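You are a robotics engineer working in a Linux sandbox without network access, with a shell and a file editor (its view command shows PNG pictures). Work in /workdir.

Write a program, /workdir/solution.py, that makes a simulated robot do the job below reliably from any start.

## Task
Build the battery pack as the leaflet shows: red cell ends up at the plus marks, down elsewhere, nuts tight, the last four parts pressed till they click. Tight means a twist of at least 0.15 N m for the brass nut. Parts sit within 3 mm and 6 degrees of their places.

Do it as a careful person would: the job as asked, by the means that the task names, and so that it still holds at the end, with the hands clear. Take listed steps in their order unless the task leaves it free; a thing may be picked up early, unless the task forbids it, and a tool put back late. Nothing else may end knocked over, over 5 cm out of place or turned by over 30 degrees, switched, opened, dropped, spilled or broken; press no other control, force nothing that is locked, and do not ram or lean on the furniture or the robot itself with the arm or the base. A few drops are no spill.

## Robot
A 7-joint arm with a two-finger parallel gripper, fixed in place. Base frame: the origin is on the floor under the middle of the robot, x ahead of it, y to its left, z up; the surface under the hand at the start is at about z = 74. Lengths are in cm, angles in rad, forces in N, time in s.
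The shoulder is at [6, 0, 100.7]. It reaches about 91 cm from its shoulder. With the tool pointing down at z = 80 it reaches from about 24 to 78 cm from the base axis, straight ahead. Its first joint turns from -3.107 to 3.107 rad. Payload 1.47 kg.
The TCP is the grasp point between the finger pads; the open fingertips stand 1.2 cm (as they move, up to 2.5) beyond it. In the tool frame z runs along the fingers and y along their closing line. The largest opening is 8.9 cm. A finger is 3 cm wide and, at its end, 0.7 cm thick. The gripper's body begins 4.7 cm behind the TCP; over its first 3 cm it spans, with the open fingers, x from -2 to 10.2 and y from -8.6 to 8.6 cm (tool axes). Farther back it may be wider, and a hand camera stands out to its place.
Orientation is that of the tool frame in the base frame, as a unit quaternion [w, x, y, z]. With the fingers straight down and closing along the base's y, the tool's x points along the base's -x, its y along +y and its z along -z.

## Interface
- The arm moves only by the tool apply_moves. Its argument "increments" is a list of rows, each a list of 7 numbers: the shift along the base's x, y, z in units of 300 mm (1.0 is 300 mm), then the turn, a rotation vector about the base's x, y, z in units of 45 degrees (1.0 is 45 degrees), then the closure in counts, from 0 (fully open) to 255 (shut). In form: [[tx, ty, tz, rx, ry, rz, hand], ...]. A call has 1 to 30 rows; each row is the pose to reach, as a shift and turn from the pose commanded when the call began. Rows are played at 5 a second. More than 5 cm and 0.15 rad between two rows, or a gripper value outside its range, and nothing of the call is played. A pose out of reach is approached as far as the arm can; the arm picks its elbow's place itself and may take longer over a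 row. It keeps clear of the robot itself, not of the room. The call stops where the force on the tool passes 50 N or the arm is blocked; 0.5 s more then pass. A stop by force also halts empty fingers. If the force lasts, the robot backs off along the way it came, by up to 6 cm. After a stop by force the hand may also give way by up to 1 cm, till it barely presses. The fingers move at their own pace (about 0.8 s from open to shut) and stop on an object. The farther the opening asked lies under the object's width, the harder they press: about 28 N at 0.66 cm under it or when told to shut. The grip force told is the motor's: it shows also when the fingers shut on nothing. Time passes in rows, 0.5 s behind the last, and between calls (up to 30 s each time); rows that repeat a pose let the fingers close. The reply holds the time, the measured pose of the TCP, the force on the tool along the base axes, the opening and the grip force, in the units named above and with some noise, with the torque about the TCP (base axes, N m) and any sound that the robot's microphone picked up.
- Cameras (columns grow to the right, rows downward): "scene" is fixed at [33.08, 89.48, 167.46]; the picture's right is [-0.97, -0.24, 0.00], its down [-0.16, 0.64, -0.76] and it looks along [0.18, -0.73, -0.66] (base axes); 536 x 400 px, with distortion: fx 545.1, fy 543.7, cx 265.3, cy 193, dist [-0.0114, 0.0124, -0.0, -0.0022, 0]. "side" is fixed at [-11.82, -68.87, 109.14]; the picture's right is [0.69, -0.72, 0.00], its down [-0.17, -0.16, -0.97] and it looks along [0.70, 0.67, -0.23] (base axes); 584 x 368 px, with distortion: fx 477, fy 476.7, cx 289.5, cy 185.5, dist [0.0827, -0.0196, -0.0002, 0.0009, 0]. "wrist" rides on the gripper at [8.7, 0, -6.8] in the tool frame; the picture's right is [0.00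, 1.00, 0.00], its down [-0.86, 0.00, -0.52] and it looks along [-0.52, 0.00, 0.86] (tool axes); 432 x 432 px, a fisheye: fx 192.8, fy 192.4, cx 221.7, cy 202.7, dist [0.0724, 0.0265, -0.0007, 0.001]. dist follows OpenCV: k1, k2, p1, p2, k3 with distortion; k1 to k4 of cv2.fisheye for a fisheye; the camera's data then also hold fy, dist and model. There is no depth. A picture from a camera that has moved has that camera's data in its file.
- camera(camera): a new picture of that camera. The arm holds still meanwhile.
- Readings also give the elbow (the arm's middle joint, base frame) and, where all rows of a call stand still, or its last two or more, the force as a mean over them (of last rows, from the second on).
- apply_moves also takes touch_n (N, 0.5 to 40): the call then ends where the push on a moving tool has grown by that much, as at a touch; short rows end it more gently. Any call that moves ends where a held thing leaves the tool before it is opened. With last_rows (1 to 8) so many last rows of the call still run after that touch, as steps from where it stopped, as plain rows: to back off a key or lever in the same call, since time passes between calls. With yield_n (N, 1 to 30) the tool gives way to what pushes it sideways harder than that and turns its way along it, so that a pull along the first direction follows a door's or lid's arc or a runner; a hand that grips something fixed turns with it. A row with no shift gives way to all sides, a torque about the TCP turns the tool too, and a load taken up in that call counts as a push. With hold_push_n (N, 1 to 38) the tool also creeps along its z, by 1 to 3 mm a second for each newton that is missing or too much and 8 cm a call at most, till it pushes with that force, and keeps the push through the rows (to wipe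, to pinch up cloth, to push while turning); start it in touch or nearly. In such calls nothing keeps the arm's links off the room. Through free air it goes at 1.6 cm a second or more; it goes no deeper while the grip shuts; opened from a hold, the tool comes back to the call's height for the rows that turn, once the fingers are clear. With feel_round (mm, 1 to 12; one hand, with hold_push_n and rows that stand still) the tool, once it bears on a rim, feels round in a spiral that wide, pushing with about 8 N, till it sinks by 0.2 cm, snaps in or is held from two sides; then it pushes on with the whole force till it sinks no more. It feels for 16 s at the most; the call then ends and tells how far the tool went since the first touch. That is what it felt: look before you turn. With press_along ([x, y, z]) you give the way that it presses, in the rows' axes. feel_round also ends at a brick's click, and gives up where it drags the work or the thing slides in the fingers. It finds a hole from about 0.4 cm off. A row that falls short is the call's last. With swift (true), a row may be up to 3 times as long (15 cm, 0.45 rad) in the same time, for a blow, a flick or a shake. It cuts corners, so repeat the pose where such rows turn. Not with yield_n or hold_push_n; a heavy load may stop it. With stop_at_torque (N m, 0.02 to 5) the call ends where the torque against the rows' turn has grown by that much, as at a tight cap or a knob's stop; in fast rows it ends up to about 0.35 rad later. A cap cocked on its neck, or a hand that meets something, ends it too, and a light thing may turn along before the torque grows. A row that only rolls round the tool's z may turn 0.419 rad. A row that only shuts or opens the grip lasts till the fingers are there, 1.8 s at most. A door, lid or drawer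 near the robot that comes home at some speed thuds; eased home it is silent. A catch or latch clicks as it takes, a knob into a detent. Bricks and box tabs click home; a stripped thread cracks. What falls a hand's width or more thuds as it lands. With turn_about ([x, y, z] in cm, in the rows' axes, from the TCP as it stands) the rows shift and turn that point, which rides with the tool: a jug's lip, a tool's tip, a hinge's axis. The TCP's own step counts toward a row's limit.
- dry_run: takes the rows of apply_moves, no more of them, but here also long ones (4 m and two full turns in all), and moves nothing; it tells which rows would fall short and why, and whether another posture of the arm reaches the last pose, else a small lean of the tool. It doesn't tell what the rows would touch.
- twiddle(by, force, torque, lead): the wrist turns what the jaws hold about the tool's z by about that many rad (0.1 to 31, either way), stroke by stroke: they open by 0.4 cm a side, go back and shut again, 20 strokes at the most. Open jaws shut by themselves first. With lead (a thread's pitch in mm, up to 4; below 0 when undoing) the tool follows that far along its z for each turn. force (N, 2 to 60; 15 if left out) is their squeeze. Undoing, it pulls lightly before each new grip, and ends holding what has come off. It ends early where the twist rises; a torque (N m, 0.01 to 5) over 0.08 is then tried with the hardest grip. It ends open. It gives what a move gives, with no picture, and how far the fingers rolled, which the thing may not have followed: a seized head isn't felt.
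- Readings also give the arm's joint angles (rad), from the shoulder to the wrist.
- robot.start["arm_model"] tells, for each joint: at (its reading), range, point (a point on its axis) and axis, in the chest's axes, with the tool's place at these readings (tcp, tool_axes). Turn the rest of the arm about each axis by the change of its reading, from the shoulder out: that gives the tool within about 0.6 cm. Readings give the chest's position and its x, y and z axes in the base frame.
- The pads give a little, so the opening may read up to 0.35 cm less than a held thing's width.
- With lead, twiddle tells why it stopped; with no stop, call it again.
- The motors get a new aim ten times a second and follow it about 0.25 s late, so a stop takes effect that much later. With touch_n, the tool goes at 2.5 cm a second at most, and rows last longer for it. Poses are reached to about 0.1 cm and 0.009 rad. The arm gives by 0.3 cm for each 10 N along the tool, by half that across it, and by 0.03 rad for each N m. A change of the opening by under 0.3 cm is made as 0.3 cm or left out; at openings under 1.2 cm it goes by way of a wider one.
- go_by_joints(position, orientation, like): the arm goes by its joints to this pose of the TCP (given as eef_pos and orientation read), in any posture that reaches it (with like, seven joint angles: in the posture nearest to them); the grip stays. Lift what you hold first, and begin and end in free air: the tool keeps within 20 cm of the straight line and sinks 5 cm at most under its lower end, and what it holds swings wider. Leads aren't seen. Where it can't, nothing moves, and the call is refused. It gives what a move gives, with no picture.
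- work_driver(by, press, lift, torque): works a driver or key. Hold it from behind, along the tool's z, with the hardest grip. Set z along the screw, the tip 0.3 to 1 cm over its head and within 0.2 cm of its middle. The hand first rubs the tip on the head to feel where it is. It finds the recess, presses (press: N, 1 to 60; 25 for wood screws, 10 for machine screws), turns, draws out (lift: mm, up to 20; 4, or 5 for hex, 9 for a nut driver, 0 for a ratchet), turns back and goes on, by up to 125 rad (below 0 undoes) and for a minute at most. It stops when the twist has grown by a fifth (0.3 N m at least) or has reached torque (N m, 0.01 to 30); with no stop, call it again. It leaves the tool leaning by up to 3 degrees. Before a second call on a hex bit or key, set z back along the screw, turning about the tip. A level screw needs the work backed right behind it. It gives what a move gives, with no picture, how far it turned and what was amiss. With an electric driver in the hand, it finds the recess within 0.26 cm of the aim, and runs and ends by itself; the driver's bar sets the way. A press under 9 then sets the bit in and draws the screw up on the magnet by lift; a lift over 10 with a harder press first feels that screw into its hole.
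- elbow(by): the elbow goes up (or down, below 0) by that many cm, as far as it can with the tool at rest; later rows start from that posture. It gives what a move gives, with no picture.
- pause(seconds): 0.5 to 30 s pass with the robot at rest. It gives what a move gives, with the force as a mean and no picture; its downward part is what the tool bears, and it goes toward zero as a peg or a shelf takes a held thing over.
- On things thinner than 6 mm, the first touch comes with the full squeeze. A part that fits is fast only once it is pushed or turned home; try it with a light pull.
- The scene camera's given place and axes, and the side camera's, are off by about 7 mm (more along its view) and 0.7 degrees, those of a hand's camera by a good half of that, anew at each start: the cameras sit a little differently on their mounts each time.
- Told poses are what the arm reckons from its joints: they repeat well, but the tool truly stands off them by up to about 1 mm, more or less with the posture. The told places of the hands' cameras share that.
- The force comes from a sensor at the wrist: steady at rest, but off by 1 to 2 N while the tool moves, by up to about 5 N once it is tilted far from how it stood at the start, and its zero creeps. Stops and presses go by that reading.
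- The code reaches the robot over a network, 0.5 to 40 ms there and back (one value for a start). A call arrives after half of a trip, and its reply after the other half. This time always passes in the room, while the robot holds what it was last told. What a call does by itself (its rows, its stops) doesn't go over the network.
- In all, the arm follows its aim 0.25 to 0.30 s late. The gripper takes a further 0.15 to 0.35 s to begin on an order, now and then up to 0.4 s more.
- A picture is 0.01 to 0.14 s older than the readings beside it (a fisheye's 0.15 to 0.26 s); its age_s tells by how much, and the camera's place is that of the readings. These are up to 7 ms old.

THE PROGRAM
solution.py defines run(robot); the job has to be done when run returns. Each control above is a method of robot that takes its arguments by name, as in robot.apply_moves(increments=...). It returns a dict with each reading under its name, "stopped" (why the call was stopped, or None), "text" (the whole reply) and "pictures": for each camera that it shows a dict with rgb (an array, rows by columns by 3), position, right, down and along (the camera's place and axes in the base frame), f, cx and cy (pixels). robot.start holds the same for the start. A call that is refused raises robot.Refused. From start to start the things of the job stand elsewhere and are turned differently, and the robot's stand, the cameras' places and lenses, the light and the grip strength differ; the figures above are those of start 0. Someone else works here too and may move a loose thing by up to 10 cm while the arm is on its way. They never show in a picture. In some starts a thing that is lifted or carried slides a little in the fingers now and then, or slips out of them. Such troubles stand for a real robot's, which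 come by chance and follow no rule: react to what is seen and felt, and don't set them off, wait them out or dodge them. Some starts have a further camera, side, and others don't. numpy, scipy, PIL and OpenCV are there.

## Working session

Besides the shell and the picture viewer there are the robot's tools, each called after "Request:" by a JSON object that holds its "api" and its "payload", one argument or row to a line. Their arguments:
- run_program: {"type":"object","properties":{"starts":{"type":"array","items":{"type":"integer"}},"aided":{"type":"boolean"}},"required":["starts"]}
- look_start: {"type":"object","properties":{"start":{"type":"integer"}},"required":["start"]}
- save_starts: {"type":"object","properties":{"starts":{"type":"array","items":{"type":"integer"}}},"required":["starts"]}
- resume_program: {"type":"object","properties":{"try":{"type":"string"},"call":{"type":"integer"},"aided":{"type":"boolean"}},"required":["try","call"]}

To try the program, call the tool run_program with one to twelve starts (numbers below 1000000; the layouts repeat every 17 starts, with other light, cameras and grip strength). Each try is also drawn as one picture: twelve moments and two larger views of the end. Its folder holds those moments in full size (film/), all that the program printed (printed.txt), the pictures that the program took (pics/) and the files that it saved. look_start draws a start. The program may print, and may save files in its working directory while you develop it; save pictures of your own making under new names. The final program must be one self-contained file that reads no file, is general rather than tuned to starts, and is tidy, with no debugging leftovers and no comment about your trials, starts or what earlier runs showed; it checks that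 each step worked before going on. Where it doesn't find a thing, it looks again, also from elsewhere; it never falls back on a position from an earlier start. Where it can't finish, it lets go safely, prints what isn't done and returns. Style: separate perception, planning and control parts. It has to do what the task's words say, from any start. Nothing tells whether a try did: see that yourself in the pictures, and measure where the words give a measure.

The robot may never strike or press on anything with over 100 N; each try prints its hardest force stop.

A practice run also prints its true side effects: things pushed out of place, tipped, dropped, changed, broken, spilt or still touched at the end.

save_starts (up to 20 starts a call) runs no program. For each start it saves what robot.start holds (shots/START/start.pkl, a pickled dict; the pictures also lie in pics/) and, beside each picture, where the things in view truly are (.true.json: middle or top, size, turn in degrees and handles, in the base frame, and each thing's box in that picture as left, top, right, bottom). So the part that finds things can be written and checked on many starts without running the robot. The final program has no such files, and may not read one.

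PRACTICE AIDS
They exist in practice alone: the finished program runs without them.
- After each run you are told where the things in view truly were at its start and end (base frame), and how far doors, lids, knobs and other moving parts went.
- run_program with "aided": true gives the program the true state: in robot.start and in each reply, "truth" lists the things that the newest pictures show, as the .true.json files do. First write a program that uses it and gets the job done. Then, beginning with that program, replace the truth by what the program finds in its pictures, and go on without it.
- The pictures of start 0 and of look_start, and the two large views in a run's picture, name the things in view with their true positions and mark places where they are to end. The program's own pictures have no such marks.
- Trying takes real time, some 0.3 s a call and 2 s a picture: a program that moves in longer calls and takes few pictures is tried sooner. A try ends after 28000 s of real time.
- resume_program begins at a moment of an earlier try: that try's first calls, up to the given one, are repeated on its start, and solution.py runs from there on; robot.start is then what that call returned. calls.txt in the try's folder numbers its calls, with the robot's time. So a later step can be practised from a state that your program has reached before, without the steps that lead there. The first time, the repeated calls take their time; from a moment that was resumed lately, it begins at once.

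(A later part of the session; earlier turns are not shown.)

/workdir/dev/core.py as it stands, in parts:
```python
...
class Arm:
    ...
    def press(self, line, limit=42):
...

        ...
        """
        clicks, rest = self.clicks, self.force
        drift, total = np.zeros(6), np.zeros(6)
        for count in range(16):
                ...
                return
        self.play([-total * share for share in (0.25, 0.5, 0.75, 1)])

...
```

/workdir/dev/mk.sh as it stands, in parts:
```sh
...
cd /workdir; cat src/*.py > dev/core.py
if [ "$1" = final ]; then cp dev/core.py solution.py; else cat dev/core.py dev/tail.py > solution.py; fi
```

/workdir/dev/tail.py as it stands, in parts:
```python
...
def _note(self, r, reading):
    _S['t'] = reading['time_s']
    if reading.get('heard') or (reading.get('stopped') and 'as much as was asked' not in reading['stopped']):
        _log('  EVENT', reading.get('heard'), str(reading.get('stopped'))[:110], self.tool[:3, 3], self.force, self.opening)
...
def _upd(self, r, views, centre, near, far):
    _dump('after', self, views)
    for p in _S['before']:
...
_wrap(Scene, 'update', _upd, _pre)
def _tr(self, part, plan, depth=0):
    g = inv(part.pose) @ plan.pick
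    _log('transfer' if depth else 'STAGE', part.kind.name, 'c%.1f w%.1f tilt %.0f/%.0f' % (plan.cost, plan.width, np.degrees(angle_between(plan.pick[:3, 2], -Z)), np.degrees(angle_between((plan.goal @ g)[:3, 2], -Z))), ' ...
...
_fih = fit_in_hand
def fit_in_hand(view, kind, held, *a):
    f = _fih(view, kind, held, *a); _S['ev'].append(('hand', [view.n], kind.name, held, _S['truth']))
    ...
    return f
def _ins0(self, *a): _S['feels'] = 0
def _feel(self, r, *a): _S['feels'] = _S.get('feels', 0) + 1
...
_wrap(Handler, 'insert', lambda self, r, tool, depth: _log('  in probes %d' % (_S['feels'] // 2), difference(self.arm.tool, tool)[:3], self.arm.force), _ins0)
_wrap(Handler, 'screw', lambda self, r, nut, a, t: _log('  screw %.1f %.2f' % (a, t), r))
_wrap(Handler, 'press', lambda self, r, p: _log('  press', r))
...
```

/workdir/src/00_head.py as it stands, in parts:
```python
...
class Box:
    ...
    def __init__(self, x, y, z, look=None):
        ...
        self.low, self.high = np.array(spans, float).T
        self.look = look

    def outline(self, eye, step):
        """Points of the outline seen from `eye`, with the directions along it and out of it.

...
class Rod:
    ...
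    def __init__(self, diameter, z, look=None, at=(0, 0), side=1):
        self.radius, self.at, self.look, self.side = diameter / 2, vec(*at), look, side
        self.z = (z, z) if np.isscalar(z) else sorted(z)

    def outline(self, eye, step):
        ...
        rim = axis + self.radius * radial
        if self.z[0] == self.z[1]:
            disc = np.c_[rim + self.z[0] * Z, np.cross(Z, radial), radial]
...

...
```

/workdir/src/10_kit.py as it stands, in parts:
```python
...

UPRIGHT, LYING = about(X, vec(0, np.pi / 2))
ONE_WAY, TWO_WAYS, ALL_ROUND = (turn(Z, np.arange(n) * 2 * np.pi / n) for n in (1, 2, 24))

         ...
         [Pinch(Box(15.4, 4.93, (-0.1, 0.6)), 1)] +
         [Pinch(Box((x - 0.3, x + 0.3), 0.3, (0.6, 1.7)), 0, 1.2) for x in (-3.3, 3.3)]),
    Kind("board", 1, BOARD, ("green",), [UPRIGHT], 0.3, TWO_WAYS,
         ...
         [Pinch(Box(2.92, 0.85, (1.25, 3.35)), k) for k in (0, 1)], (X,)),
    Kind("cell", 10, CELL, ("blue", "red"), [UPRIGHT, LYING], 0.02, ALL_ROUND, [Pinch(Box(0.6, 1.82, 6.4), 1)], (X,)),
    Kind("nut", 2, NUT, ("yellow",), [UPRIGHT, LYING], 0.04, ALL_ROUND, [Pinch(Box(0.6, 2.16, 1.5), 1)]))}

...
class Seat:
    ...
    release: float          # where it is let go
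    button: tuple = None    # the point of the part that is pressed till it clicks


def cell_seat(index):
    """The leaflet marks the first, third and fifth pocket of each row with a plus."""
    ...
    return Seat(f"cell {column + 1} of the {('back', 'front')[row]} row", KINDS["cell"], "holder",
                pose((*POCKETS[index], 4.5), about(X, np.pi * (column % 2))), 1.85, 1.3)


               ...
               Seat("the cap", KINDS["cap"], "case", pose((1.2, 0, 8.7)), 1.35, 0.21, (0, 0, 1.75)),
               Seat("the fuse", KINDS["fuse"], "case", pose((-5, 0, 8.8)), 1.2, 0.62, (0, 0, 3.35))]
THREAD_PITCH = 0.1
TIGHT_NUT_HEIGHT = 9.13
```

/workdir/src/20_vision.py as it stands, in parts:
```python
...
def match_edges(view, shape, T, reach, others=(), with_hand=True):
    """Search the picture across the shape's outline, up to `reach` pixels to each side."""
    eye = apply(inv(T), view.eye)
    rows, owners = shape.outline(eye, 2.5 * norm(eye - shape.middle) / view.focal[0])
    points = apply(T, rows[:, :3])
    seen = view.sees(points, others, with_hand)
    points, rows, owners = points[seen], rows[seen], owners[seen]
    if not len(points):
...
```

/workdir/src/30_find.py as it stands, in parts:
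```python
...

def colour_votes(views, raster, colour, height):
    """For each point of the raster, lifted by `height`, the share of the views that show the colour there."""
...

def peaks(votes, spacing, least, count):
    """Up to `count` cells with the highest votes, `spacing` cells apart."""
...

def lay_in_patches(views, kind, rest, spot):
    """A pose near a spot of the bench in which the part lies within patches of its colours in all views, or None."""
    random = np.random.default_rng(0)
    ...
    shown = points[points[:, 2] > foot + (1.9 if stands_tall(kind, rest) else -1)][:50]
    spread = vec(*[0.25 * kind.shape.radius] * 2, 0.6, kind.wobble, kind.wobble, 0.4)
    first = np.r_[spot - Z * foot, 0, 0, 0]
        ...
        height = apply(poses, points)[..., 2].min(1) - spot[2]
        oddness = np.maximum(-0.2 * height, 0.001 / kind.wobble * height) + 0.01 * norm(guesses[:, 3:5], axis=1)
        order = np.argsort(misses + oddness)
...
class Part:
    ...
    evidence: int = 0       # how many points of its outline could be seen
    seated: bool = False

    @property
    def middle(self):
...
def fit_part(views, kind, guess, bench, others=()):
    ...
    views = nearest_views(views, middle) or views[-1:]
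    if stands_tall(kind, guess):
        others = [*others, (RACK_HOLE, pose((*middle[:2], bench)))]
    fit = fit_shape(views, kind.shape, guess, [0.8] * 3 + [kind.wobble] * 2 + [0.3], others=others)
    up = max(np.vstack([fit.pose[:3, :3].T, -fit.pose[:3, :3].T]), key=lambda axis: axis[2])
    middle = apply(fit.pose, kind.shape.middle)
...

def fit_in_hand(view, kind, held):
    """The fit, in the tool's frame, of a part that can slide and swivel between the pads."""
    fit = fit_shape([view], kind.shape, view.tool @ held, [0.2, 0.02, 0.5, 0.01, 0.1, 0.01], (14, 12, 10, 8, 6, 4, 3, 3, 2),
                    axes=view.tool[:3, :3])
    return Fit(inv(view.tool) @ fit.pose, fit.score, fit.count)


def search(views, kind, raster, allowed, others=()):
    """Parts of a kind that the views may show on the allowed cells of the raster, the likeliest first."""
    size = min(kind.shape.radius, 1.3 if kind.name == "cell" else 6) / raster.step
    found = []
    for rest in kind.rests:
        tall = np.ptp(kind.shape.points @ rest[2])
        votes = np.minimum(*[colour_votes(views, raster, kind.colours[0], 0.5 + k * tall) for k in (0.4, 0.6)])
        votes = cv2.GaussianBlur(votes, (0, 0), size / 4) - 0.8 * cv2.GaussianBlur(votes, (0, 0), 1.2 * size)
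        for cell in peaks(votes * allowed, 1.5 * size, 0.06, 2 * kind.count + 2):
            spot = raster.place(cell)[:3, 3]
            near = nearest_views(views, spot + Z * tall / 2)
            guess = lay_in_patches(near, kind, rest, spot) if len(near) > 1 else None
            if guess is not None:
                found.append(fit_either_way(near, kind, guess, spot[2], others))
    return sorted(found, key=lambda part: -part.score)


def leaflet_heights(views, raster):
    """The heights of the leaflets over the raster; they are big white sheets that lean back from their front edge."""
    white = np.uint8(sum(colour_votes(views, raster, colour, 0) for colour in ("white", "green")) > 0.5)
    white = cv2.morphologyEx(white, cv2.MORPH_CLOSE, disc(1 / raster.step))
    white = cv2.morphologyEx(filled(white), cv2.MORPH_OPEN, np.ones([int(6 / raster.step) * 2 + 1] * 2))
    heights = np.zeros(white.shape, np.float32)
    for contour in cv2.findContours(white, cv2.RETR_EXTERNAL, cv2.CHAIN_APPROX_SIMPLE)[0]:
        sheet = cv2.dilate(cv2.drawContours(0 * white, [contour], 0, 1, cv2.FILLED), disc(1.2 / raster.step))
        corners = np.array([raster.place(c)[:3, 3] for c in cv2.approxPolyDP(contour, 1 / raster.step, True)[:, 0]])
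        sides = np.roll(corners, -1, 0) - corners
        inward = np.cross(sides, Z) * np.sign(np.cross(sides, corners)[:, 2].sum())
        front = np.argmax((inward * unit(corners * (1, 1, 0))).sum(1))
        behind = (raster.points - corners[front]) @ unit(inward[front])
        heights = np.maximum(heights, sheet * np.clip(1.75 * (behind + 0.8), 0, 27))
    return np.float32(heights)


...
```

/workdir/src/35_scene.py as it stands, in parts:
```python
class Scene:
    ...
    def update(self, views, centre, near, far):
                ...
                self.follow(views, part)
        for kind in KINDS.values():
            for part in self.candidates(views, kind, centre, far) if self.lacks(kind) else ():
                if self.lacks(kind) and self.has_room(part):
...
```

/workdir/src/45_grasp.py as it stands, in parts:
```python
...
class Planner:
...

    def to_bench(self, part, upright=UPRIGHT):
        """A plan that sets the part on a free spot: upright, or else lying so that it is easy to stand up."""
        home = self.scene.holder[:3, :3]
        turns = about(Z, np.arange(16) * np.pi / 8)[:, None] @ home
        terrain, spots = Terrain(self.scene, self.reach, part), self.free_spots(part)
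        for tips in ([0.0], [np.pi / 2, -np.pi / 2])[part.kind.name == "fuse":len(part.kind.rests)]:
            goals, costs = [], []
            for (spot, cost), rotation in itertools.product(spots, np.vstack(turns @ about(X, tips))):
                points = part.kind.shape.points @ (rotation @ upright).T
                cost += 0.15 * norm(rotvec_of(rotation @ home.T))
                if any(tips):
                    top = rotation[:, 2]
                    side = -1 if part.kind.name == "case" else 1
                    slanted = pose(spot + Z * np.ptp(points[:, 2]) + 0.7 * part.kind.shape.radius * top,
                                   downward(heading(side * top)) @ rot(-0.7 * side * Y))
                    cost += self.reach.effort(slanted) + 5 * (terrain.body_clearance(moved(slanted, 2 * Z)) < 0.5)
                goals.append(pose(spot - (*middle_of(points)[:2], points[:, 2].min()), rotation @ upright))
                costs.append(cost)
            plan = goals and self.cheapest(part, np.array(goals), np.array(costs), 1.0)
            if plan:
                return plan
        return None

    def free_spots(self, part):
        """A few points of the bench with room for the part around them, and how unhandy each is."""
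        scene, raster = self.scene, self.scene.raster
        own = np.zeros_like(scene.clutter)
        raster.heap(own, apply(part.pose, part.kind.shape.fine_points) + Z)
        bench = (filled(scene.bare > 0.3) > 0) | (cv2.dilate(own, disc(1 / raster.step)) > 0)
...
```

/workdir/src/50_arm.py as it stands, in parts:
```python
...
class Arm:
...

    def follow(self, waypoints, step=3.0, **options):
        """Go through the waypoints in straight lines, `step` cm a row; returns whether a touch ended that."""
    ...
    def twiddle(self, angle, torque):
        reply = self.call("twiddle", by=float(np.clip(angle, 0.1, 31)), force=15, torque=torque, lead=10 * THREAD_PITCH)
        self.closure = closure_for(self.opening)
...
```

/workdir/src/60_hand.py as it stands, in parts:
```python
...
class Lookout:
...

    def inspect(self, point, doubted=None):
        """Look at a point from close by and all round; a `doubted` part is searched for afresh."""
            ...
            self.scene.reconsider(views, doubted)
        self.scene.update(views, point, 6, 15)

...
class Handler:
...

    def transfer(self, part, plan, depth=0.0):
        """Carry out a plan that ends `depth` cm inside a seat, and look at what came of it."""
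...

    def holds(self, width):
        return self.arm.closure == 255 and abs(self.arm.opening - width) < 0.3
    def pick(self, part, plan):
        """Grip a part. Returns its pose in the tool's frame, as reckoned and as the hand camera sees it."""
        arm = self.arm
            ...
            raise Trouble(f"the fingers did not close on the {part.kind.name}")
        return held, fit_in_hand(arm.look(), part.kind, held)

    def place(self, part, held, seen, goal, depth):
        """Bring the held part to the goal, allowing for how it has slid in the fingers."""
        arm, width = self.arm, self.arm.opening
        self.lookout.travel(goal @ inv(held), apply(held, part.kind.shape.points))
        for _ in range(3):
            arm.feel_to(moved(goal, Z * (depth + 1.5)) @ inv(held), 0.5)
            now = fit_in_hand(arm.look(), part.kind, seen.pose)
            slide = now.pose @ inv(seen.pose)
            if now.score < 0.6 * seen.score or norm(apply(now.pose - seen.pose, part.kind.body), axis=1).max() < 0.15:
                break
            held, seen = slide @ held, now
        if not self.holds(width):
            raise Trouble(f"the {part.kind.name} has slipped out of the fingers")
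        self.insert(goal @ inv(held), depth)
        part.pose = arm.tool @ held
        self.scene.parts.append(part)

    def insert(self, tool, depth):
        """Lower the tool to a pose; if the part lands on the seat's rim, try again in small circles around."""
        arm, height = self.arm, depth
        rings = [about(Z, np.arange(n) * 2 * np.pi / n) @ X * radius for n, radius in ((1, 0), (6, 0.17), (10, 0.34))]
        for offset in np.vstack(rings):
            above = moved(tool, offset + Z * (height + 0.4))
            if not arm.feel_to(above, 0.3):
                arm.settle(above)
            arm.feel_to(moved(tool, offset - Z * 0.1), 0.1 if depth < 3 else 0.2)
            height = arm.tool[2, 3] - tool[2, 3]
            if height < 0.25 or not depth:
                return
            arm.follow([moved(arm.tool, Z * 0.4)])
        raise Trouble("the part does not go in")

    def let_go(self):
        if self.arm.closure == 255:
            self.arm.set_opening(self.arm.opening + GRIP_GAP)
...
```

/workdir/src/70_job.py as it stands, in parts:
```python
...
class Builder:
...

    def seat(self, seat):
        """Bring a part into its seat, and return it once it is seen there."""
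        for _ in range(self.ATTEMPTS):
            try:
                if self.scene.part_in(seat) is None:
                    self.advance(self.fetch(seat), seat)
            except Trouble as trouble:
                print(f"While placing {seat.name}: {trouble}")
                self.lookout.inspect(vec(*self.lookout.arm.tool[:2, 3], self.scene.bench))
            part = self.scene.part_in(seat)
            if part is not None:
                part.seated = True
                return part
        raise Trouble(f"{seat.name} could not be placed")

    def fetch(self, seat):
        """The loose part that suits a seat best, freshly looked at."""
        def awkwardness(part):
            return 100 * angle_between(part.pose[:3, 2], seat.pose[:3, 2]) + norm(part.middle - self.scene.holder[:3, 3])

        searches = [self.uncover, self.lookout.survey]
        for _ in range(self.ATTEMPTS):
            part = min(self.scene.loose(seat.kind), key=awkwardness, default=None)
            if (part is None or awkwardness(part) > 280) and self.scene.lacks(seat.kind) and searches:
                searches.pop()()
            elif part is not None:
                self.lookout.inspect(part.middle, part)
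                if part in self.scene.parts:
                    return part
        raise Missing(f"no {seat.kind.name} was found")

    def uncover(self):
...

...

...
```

```bash
cd /workdir && python - <<'E'
p='src/50_arm.py'; s=open(p).read()
s=s.replace("        clicks, rest = self.clicks, self.force\n","        clicks, rest, start = self.clicks, self.force, self.tool\n")
s=s.replace("        self.play([-total * share for share in (0.25, 0.5, 0.75, 1)])","        self.play([(difference(self.tool, start) - total) * share for share in (0.25, 0.5, 0.75, 1)])")
open(p,'w').write(s)
E
sh dev/mk.sh
cat > dev/e20.py <<'E'

np.set_printoptions(precision=2, suppress=True, linewidth=200)
def run(robot):
    arm = Arm(robot); arm.closure = 255
    f = open('log.txt', 'w')
    def tr():
        r = robot.camera(camera='wrist')
        return [(t['centre'], t['tilt'], t['foot_top_z'][0]) for t in r['truth'] if t['name'] in ('blade fuse',)]
    T0 = arm.tool
    play = arm.play
    def p2(*a, **k):
        r = play(*a, **k); print('   ', r, arm.tool[:3, 3] - T0[:3, 3], arm.force, arm.clicks, tr(), file=f, flush=True); return r
    for dx, lim in ((0.03, 14),):
        A = moved(T0, vec(dx, 0, -1.0))
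        arm.follow([moved(arm.tool, Z * (A[2,3] - arm.tool[2,3])), A]); arm.settle(A); f0 = arm.force
        t = arm.feel_to(moved(A, -Z * 1.3), 0.1)
        arm.play = p2
        arm.press(arm.tool, lim)
    arm.set_opening(4)
    arm.follow([moved(arm.tool, Z * 2.5)], 1.0)
    robot.pause(seconds=2); print(tr(), file=f)
E
cat dev/core.py dev/e20.py > solution.py
```

```text
(no output)
```

Request:
{"api": "resume_program", "payload": {
  "try": "025_start7",
  "call": 916,
  "aided": true
}}

```text
start 7: the program ran to its end; ended at 1853 s after 20 calls; force stops 0; side effects: none; picture: runs/028_start7/film.png
truly, at the start (base frame, cm): battery cell middle [42.1, 41.6, 77.2], turned -94.0 degrees; battery cell middle [56.7, 32.3, 77.8], turned 90.0 degrees; battery cell middle [73.8, 24.7, 77.2], turned -55.0 degrees; battery cell middle [56.7, 36.7, 77.8], turned 90.0 degrees; battery cell middle [54.2, 43.1, 77.2], turned -136.0 degrees; battery cell middle [68.3, 26.0, 77.2], turned -41.0 degrees; battery cell middle [69.9, 36.7, 77.8], turned 90.0 degrees; battery cell middle [41.8, 26.4, 77.2], turned 162.0 degrees; battery cell middle [65.5, 32.3, 77.8], turned 90.0 degrees; battery cell middle [69.0, 42.5, 77.2], turned 13.0 degrees; contact plate middle [59.9, -16.5, 75.2], turned 71.0 degrees; brass nut middle [60.3, 26.4, 74.7], turned -106.0 degrees; brass nut middle [64.9, 17.9, 74.7], turned -177.0 degrees; circuit board middle [74.1, -20.7, 75.8], turned 29.0 degrees; pack case middle [45.5, -8.3, 77.0], turned 86.0 degrees; blade fuse middle [76.0, 4.5, 74.4], turned 36.0 degrees
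truly, at the end (base frame, cm): pack case middle [57.6, 13.0, 81.0], turned -90.0 degrees; blade fuse middle [57.6, 18.0, 86.9], turned 90.0 degrees; terminal guard middle [57.6, 11.8, 85.5], turned 90.0 degrees; cell holder middle [57.6, 13.0, 79.2], turned -90.0 degrees; slotted block middle [69.6, 10.0, 74.8], turned -90.0 degrees; drilled block middle [61.0, 34.4, 75.2], turned -90.0 degrees; battery pack leaflet middle [92.0, 21.2, 87.3], turned -86.0 degrees; ribbed rest middle [71.0, -14.0, 74.8], turned -108.0 degrees
```

```bash
cd /workdir && d=$(ls -d runs/* | tail -1); echo $d; cat $d/log.txt
```

```text
runs/028_start7
    None [ 0.06  0.04 -1.69] [-2.5  0.8  5.4] 0 [([57.6, 18.0, 87.3], 0, 85.6)]
    None [ 0.06  0.05 -1.76] [-3.7 -0.1  9. ] 0 [([57.6, 18.0, 87.2], 0, 85.5)]
    None [ 0.06  0.03 -2.04] [-1.3  0.7  8.4] 0 [([57.6, 18.0, 86.9], 0, 85.2)]
    None [ 0.05 -0.05 -2.1 ] [-2.2  0.9 12.9] 0 [([57.6, 18.0, 86.9], 1, 85.2)]
    None [ 0.06  0.06 -2.11] [-1.6  0.  15. ] 0 [([57.6, 18.0, 86.9], 0, 85.2)]
    None [ 0.06  0.06 -2.1 ] [-0.9  0.9  2.3] 0 [([57.6, 18.0, 86.9], 0, 85.2)]
    None [ 0.05  0.06 -2.12] [-0.6  0.7 -0.1] 0 [([57.6, 18.0, 86.9], 0, 85.2)]
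    None [0.09 0.04 0.32] [-0.2  0.6 -0.7] 0 [([57.6, 18.0, 86.9], 0, 85.2)]
```

```bash
cd /workdir
cat > /tmp/a.py <<'E'
import sys; sys.path.insert(0,'/workdir/dev')
from st import *
import collections
R=collections.defaultdict(list)
for name in ['025_start12','025_start7','025_start5','025_start16']:
    t=Try(name); first=None
    for e in t.ev:
        if e[0]!='hand': first=None; continue
        if first is None: first=e; k=0; continue
        k+=1
        if k>1: continue
        c=[x for x in e[4] if x['name']==NM[e[2]]]
        if not c: continue
        kind=KINDS[e[2]]; held=first[3]; m=kind.shape.middle
        v=t.view(e[1][0]); x=min(c,key=lambda x:norm(vec(*x['centre'])-apply(v.tool@held,m)))
        p=apply(inv(v.tool),vec(*x['centre'])+Z*(t.S['frame'][2,3]-73.97))
        f=fit_shape([v],kind.shape,v.tool@held,[0.1,0.02,0.4,0.01,0.07,0.01],(14,12,10,8,6,4,3,3,2),axes=v.tool[:3,:3]); F=inv(v.tool)@f.pose
        tl=lambda T: np.degrees(angle_between((v.tool@T)[:3,2],Z))-x['tilt']
        row=np.r_[apply(held,m)-p,tl(held),apply(F,m)-p,tl(F),f.score,norm(apply(F-held,kind.body),axis=1).max()]
        R[e[2]+('-' if x['tilt']>150 else '')].append(row)
        if e[2]!='cell' or row[-1]>.2 or norm(row[:3])>.2: print(name[4:],e[1][0],e[2],row)
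for k,r in R.items(): print(k,len(r),np.sqrt((np.array(r)**2).mean(0)))
E
OMP_NUM_THREADS=1 python /tmp/a.py
```

```text
start12 119 plate [ 0.04 -0.08 -0.17 -1.75  0.03 -0.08 -0.02 -0.72  0.89  0.23]
start12 128 nut [-0.03 -0.01  0.03  0.17 -0.03 -0.01 -0.    0.74  0.54  0.05]
start12 140 nut [ 0.    0.04 -0.03  0.26  0.    0.04 -0.08  0.5   0.53  0.05]
start12 152 board [-0.04 -0.03 -0.04 -0.99 -0.05 -0.03 -0.03  0.28  0.69  0.06]
start12 164 case [ 0.01  0.02 -0.   -0.82 -0.03  0.01  0.01 -0.62  0.85  0.07]
start12 188 fuse [-0.11 -0.08 -0.06 -0.82 -0.13 -0.08 -0.03 -0.5   0.56  0.04]
start12 199 fuse [-0.1  -0.02 -0.02  0.32 -0.12 -0.02 -0.02  0.56  0.61  0.03]
start12 210 fuse [-0.08 -0.01  0.   -0.82 -0.09 -0.01  0.04 -0.88  0.57  0.05]
start12 236 fuse [-0.02 -0.05 -0.02  0.18 -0.02 -0.05  0.07  0.92  0.63  0.11]
start12 245 fuse [ 0.16 -0.06  0.05  0.14  0.14 -0.06 -0.09  0.69  0.63  0.16]
start7 44 cell [ 0.07 -0.02 -0.43  0.17  0.1  -0.02  0.    0.24  0.74  0.44]
start7 117 plate [ 0.01  0.03 -0.01 -0.62 -0.03  0.03  0.11 -0.37  0.89  0.19]
start7 126 nut [-0.05 -0.03 -0.02  0.22 -0.05 -0.02  0.06  0.08  0.47  0.08]
start7 138 nut [-0.01 -0.    0.    0.07 -0.   -0.    0.05  0.07  0.49  0.05]
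start7 150 board [-0.05 -0.06  0.18  0.25 -0.07 -0.06  0.19  0.6   0.78  0.05]
start7 162 case [-0.2   0.01 -0.24 -1.98 -0.19  0.02 -0.03 -1.27  0.89  0.29]
start7 172 case [-0.01 -0.    0.05  0.13 -0.02 -0.01  0.13  0.24  0.93  0.1 ]
start7 196 fuse [-0.07  0.05  0.09  0.2  -0.07  0.05  0.25  1.06  0.6   0.19]
start7 205 fuse [ 0.09  0.05 -0.31 -0.62  0.07  0.05 -0.05  1.03  0.76  0.28]
start7 218 fuse [-0.06  0.06  0.06  0.19 -0.06  0.06  0.09  0.26  0.68  0.03]
start7 228 fuse [-0.06  0.02  0.08  0.25 -0.07  0.02  0.13  0.44  0.67  0.06]
start5 44 cell [-0.   -0.01 -0.17  0.14  0.01 -0.01  0.04  0.16  0.74  0.21]
start5 189 plate [-0.03  0.05 -0.08  0.33 -0.05  0.05 -0.07  0.07  0.98  0.05]
start16 139 plate [ 0.07  0.   -0.16  0.21  0.06  0.01 -0.04  0.2   0.89  0.16]
start16 148 nut [ 0.01 -0.03  0.01  0.23  0.02 -0.03  0.04  0.14  0.48  0.03]
start16 160 nut [ 0.03  0.01  0.01  0.28  0.03  0.01 -0.01  0.47  0.53  0.02]
cell 23 [0.05 0.03 0.12 0.52 0.04 0.03 0.07 0.59 0.75 0.12]
cell- 16 [0.04 0.06 0.06 0.62 0.04 0.06 0.06 0.64 0.66 0.08]
plate 4 [0.04 0.05 0.13 0.95 0.04 0.05 0.07 0.42 0.91 0.17]
nut 6 [0.03 0.02 0.02 0.22 0.03 0.02 0.05 0.42 0.51 0.05]
board 2 [0.05 0.05 0.13 0.72 0.06 0.04 0.13 0.47 0.74 0.06]
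case 3 [0.12 0.01 0.14 1.24 0.11 0.01 0.08 0.83 0.89 0.18]
fuse 9 [0.09 0.05 0.11 0.47 0.09 0.05 0.11 0.75 0.64 0.13]
```

```bash
cd /workdir && cat > dev/ed.py <<'E'
def sub(p, old, new, n=1):
    p='/workdir/'+p; s=open(p).read()
    assert s.count(old)>=1, ('missing', p, old[:60])
    assert n==0 or s.count(old)==n, ('count', s.count(old), old[:60])
    open(p,'w').write(s.replace(old,new))
def between(p, a, b, new):
    """replace from the start of a up to (not including) b; b=None: to the end"""
    p='/workdir/'+p; s=open(p).read(); i=s.index(a); j=len(s) if b is None else s.index(b,i+1)
    open(p,'w').write(s[:i]+new+s[j:])
E
python - <<'E'
import sys; sys.path.insert(0,'dev')
from ed import *
# geometry: flat solids
sub('src/00_head.py',"        self.look = look\n\n    def outline(self, eye, step):\n        \"\"\"Points","        self.look, self.flat = look, (self.low == self.high).any()\n\n    def outline(self, eye, step):\n        \"\"\"Points")
sub('src/00_head.py',"        self.z = (z, z) if np.isscalar(z) else sorted(z)\n","        self.flat = np.isscalar(z)\n        self.z = (z, z) if self.flat else sorted(z)\n")
sub('src/00_head.py',"if self.z[0] == self.z[1]:","if self.flat:",2)
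sub('src/20_vision.py','''    """Search the picture across the shape's outline, up to `reach` pixels to each side."""''','''    """Search the picture across the shape's outline, up to `reach` pixels to each side.

    No edge can be expected where the outline runs in front of another thing of the same shape and colours.
    """''')
sub('src/20_vision.py',"    seen = view.sees(points, others, with_hand)\n","""    seen = view.sees(2 * points - view.eye, [other for other in others if other[0] is shape], False)
    seen = (seen | np.array([s.flat for s in shape.solids])[owners]) & view.sees(points, others, with_hand)
""")
# kit
sub('src/10_kit.py',"UPRIGHT, LYING = about(X, vec(0, np.pi / 2))\n","UPRIGHT, LYING, OVERTURNED = about(X, vec(0, np.pi / 2, np.pi))\nROLLING = about(Y, np.pi / 2)\n")
sub('src/10_kit.py',"(0.6, 1.7)), 0, 1.2)","(0.6, 1.7)), 0, 2.5)")
sub('src/10_kit.py','''("blue", "red"), [UPRIGHT, LYING], 0.02, ALL_ROUND, [Pinch''','''("blue", "red"), [UPRIGHT, ROLLING], 0.02, ALL_ROUND,
         [Pinch''')
sub('src/10_kit.py','''("yellow",), [UPRIGHT, LYING], 0.04''','''("yellow",), [UPRIGHT, ROLLING], 0.04''')
sub('src/10_kit.py',"    button: tuple = None    # the point of the part that is pressed till it clicks\n","""    button: tuple = None    # the point of the part that is pressed till it clicks
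    push: float = 0.0       # the force that it takes to get it down to where it is let go
    drop: float = 0.0       # how far it then sinks by itself
""")
sub('src/10_kit.py',"1.85, 1.3)","1.85, 1.3, drop=1.3)")
sub('src/10_kit.py',"1.2, 0.62, (0, 0, 3.35))]","1.25, 0.52, (0, 0, 3.35), push=16)]")
# finding
between('src/30_find.py',"def colour_votes(","def peaks(",'''def colour_votes(views, raster, colour, heights, known=()):
    """For each point of the raster, lifted by each of the heights, the share of the views that show the colour there.

    What the `known` (shape, pose) pairs cover does not count.
    """
    points = raster.points + np.multiply.outer(heights, Z)[..., None, None, :]
    shown, seen = 0, 0
    for view in views:
        pixels, free = view.project(points), 1 - cv2.dilate(view.covered(known), disc(1))
        weight = look_up(view.clear * (0.4 + 0.6 * free), pixels) * (30 / norm(raster.points - view.eye, axis=-1)) ** 2
        shown, seen = shown + weight * look_up(free * (view.gaps[colour] == 0), pixels), seen + weight
    return np.float32(shown / (seen + 0.3))


''')
sub('src/30_find.py','''def lay_in_patches(views, kind, rest, spot):
    """A pose near a spot of the bench in which the part lies within patches of its colours in all views, or None."""''','''def lay_in_patches(views, kind, rest, wobble, spot):
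    """A pose, resting near a spot, in which the part lies within patches of its colours in all views, or None."""''')
sub('src/30_find.py',"0.6, kind.wobble, kind.wobble, 0.4)","0.6, wobble, wobble, 0.4)")
sub('src/30_find.py',"0.001 / kind.wobble * height","0.001 / wobble * height")
between('src/30_find.py',"def fit_in_hand(","def leaflet_heights(",'''def fit_in_hand(view, kind, held):
    """The pose, in the tool's frame, of a part that may have slid and swivelled between the pads."""
    fit = fit_shape([view], kind.shape, view.tool @ held, [0.1, 0.02, 0.4, 0.01, 0.07, 0.01],
                    (14, 12, 10, 8, 6, 4, 3, 3, 2), axes=view.tool[:3, :3])
    now = inv(view.tool) @ fit.pose
    return now if fit.score > 0.35 and norm(apply(now - held, kind.body), axis=1).max() > 0.15 else held


def search(views, kind, raster, allowed, others):
    """Yield the parts of a kind that the views may show resting on the allowed cells of the raster."""
    size = min(kind.shape.radius, 1.3 if kind.name == "cell" else 6) / raster.step
    for rest in kind.rests:
        tall = np.ptp(kind.shape.points @ rest[2])
        votes = colour_votes(views, raster, kind.colours[0], 0.5 + tall * vec(0.4, 0.6)).min(0)
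        votes = cv2.GaussianBlur(votes, (0, 0), size / 4) - 0.8 * cv2.GaussianBlur(votes, (0, 0), 1.2 * size)
        for cell in peaks(votes * allowed, 1.5 * size, 0.06, 2 * kind.count + 2):
            spot = raster.place(cell)[:3, 3]
            near = nearest_views(views, spot + Z * tall / 2)
            if len(near) > 1 and all(shape is not kind.shape or norm(T[:2, 3] - spot[:2]) > 1 for shape, T in others):
                guess = lay_in_patches(near, kind, rest, kind.wobble, spot)
                if guess is not None:
                    yield fit_either_way(near, kind, guess, spot[2], others)


def search_strays(views, kind, raster, allowed, others):
    """Yield the parts of a kind that may lie anyhow, also on top of things, where the views show unexplained colour."""
    size = min(kind.shape.radius, 4) / raster.step
    heights = np.arange(0.5, 14, 1.0)
    votes = colour_votes(views, raster, kind.colours[0], heights, others if kind.name == "cell" else [
        (shape, T) for shape, T in others if shape.solids[0].look == kind.colours[0]])
    votes = np.array([cv2.GaussianBlur(layer ** 2, (0, 0), size / 4) for layer in votes])
    for cell in peaks(votes.max(0) * allowed, size, 0.12, 3):
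        middle = raster.place(cell, height=heights[votes[:, cell[1], cell[0]].argmax()])[:3, 3]
        near = nearest_views(views, middle)
        for rest in kind.rests * (len(near) > 1):
            guess = lay_in_patches(near, kind, rest, 0.4, middle - Z * np.ptp(kind.body @ rest[2]) / 2)
            if guess is not None:
                yield fit_either_way(near, kind, guess, raster.frame[2, 3], others)


''')
sub('src/30_find.py',"""    if stands_tall(kind, guess):
        others = [*others, (RACK_HOLE, pose((*middle[:2], bench)))]
    fit = fit_shape(views, kind.shape, guess, [0.8] * 3 + [kind.wobble] * 2 + [0.3], others=others)""","""    if stands_tall(kind, guess):
        others = [*others, (RACK_HOLE, pose((*middle[:2], bench)))]
    wobble = max(kind.wobble, np.arccos(np.abs(guess[2, :3]).max().clip(0, 1)))
    fit = fit_shape(views, kind.shape, guess, [0.8] * 3 + [wobble] * 2 + [0.3], others=others)""")
between('src/35_scene.py',"        for kind in KINDS.values():\n            for part in self.candidates","    def follow(self",'''        for method, kind in itertools.product((search, search_strays), KINDS.values()):
            for part in self.candidates(method, views, kind, centre, far) if self.lacks(kind) else ():
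                if self.lacks(kind) and self.has_room(part):
                    self.parts.append(part)

    def candidates(self, method, views, kind, centre, far, without=None):
        """The convincing finds of a search, the likeliest first."""
        raster = Raster(pose((*centre[:2], self.bench), self.holder[:3, :3]), (-far, far), (-far, far), 0.4)
        allowed = look_up(self.leaflet, self.raster.cells(raster.points)) < 1.5
        found = method(views, kind, raster, allowed, self.things(without))
        return sorted((part for part in found if part.score > self.CONVINCING), key=lambda part: -part.score)

    def reconsider(self, views, part):
        """Try whether a part that was seen from afar lies in some quite other way."""
        known = fit_part(views, part.kind, part.pose, self.bench, self.things(part))
        fresh = [p for p in self.candidates(search, views, part.kind, part.middle, 2 * part.kind.shape.radius, part)
                 if p.distance(part) < 0]
        part.pose = max([known, *fresh], key=lambda p: p.score).pose

''')
sub('src/30_find.py',"    seated: bool = False\n","    seated: bool = False\n    failures: int = 0\n")
# planner
between('src/45_grasp.py',"    def to_bench(","    def free_spots(",'''    def to_bench(self, part, upright=UPRIGHT):
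        """A plan that sets the part on a free spot: upright, or else lying so that it is easy to stand up.

        The fuse cannot stand on its blades, nor a cell on its red end.
        """
        kind, home = part.kind, self.scene.holder[:3, :3]
        terrain, spots = Terrain(self.scene, self.reach, part), self.free_spots(part)
        can_stand = kind.name != "fuse" and upright[2, 2] > 0
        for rest in [rest for rest in kind.rests if can_stand or rest is not UPRIGHT]:
            tips = np.array([rest] if rest is UPRIGHT else [rest, rest.T])
            rotations = np.vstack(about(Z, np.arange(16) * np.pi / 8)[:, None] @ home @ tips)
            goals, costs = [], []
            for (spot, cost), rotation in itertools.product(spots, rotations):
                points = kind.shape.points @ (rotation @ upright).T
                cost += 0.15 * norm(rotvec_of(rotation @ home.T))
                if rest is not UPRIGHT:
                    top, side = rotation[:, 2], -1 if kind.name == "case" else 1
                    slanted = pose(spot + Z * np.ptp(points[:, 2]) + 0.7 * kind.shape.radius * top,
                                   downward(heading(side * top)) @ rot(-0.7 * side * Y))
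                    cost += self.reach.effort(slanted) + 5 * (terrain.body_clearance(moved(slanted, 2 * Z)) < 0.5)
                goals.append(pose(spot - (*middle_of(points)[:2], points[:, 2].min()), rotation @ upright))
                costs.append(cost)
            plan = goals and self.cheapest(part, np.array(goals), np.array(costs), 1.0)
            if plan:
                return plan
        return None

''')
# handler
sub('src/60_hand.py',"    def inspect(self, point, doubted=None):","    def inspect(self, point, doubted=None, around=6):")
sub('src/60_hand.py',"self.scene.update(views, point, 6, 15)","self.scene.update(views, point, around, 15)")
between('src/60_hand.py',"    def transfer(","    def holds(",'''    def transfer(self, part, plan, seat=None):
        """Carry out a plan, which may end in a seat, and look at what came of it."""
        try:
            held = self.pick(part, plan)
            self.scene.parts.remove(part)
            try:
                self.place(part, held, plan.goal, seat)
            except Trouble:
                if self.holds(plan.width):
                    self.place(part, held, part.pose, None)
                raise
        finally:
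            self.let_go()
        self.lookout.inspect(part.middle)

''')
sub('src/60_hand.py',"Returns its pose in the tool's frame, as reckoned and as the hand camera sees it.","Returns its pose in the tool's frame.")
between('src/60_hand.py',"        return held, fit_in_hand(","    def let_go(",'''        return held

    def place(self, part, held, goal, seat):
        """Bring the held part to the goal, allowing for how it has slid in the fingers."""
        arm, width = self.arm, self.arm.opening
        above = moved(goal, Z * (1.5 + (seat.mouth - seat.release if seat else 1)))
        self.lookout.travel(above @ inv(held), apply(held, part.kind.shape.points))
        arm.feel_to(above @ inv(held), 0.5)
        held = fit_in_hand(arm.look(), part.kind, held)
        if not self.holds(width):
            raise Trouble(f"the {part.kind.name} has slipped out of the fingers")
        if seat:
            self.insert(goal @ inv(held), seat)
        else:
            arm.settle(above @ inv(held))
            arm.feel_to(moved(goal, -Z * 0.15) @ inv(held), 0.15)
        part.pose = moved(arm.tool @ held, -Z * (seat.drop if seat else 0))
        self.scene.parts.append(part)

    def insert(self, tool, seat):
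        """Lower the tool to a pose; if the part lands on the seat's rim, try again in small circles around."""
        arm, height = self.arm, seat.mouth - seat.release
        rings = [about(Z, np.arange(n) * 2 * np.pi / n) @ X * radius for n, radius in ((1, 0), (6, 0.17), (10, 0.34))]
        for offset in np.vstack(rings):
            above = moved(tool, offset + Z * (height + 0.4))
            if not arm.feel_to(above, 0.3):
                arm.settle(above)
            if arm.feel_to(moved(tool, offset - Z * 0.1), 0.1 if height < 3 else 0.2) and seat.push:
                arm.press(arm.tool, seat.push)
            if arm.tool[2, 3] < tool[2, 3] + 0.27:
                return
            height = height if seat.push else arm.tool[2, 3] - tool[2, 3]
            arm.follow([moved(arm.tool, Z * (tool[2, 3] + height + 0.4 - arm.tool[2, 3]))])
        raise Trouble("the part does not go in")

''')
between('src/70_job.py',"    def seat(self","    def uncover(",'''    def seat(self, seat):
        """Bring a part into its seat, and return it once it is seen there."""
        for _ in range(self.ATTEMPTS):
            part = self.scene.part_in(seat)
            if part is not None:
                part.seated = True
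                return part
            try:
                part = self.fetch(seat)
                self.advance(part, seat)
            except Trouble as trouble:
                print(f"While placing {seat.name}: {trouble}")
                if part is not None:
                    part.failures += 1
                self.lookout.inspect(vec(*self.lookout.arm.tool[:2, 3], self.scene.bench), around=12)
        raise Trouble(f"{seat.name} could not be placed")

    def fetch(self, seat):
        """The loose part that suits a seat best, freshly looked at. A fallen cell goes first, as it is in the way."""
        def awkwardness(part):
            uprightness = part.pose[:3, 2] @ seat.pose[:3, 2] if seat.kind.name == "cell" else 0
            distance = norm(part.middle - self.scene.holder[:3, 3])
            return distance + 100 * part.failures + 50 * (uprightness > 0.7) + 400 * (uprightness < -0.7)

        searches = [self.lookout.survey, self.uncover, self.lookout.survey]
        for _ in range(self.ATTEMPTS):
            part = min(self.scene.loose(seat.kind), key=awkwardness, default=None)
            if (part is None or awkwardness(part) > 300) and self.scene.lacks(seat.kind) and searches:
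                searches.pop()()
            elif part is not None:
                self.lookout.inspect(part.middle, part)
                if part in self.scene.parts:
                    return part
        raise Missing(f"no {seat.kind.name} was found")

''')
sub('src/70_job.py',"self.handler.transfer(part, plan, seat.mouth - seat.release)","self.handler.transfer(part, plan, seat)")
between('src/70_job.py',"    def tighten(","    def click_in(",'''    def tighten(self):
        """Snug both nuts, then tighten them in turn till both have met the torque in two rounds running."""
        for nut in self.nuts[::-1]:
            self.turn_nut(nut, 25, 0.05)
        met = []
        for _ in range(4):
            met += [self.turn_nut(nut, 12, TIGHT_TORQUE)[1] for nut in self.nuts]
            if met[-4:] == [True] * 4:
                return
        raise Trouble("the nuts do not get tight")

''')
sub('src/10_kit.py',"TIGHT_NUT_HEIGHT = 9.13","TIGHT_NUT_HEIGHT = 9.13\nTIGHT_TORQUE = 0.23")
sub('src/50_arm.py',"""        reply = self.call("twiddle", by=float(np.clip(angle, 0.1, 31)), force=15, torque=torque, lead=10 * THREAD_PITCH)""","""        reply = self.call("twiddle", by=float(np.clip(angle, 0.1, 31)), force=15 if torque < 0.08 else 40,
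                          torque=torque, lead=10 * THREAD_PITCH)""")
# tail
between('dev/tail.py',"def _tr(self","    g = inv(part","def _tr(self, part, plan, depth=None):\n")
between('dev/tail.py',"def fit_in_hand(","def _ins0(",'''def fit_in_hand(view, kind, held):
    f = _fih(view, kind, held); _S['ev'].append(('hand', [view.n], kind.name, held, _S['truth']))
    if f is not held: _log('  hand d%s' % difference(f, held), _cmp(kind, view.tool @ f).split('] ', 1)[1], 'w', view.opening)
    return f
''')
sub('dev/tail.py',"_wrap(Handler, 'screw', lambda self, r, nut, a, t: _log('  screw %.1f %.2f' % (a, t), r))","""def _scr(self, r, nut, a, t):
    if _S['truth']: self.arm.look()
    _log('  screw %.1f %.2f' % (a, t), r, [(x['yaw'], x['centre'][2]) for x in _S['truth'] or [] if x['name'] == 'brass nut' and norm(vec(*x['centre']) - nut.middle) < 2])
_wrap(Handler, 'screw', _scr)""")
sub('dev/tail.py',"'as much as was asked' not in reading['stopped']","'asked' not in reading['stopped']")
sub('dev/tail.py',"_dump('after', self, views)","_dump('after', self, views, _S['truth'])")
E
sh dev/mk.sh; cat > /tmp/a.py <<'E'
import sys; sys.path.insert(0,'/workdir/dev')
from st import *
t=Try('025_start5')
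sc,V,x=t.scene(103); p=[p for p in sc.loose() if norm(p.middle-x[0])<.1][0]; p.pose=moved(p.pose,-Z*1.3); sc.update(V,*x); print(p in sc.parts,p.middle,p.score)
for n in (126,141):
    sc,V,x=t.scene(n); b=list(sc.parts); t0=time.time(); sc.update(V,*x); print(n,time.time()-t0,[(p.kind.name,p.middle,round(p.score,2)) for p in sc.parts if p not in b],[(p.kind.name,p.middle) for p in b if p not in sc.parts])
E
OMP_NUM_THREADS=1 python /tmp/a.py
```

```text
True [56.35 -4.3  78.55] 0.6218451195389234
126 1.4001893997192383 [('plate', array([ 45.33, -23.78,  80.8 ]), 0.99)] []
141 11.059853553771973 [('plate', array([ 45.35, -23.74,  80.89]), 0.99)] []
```

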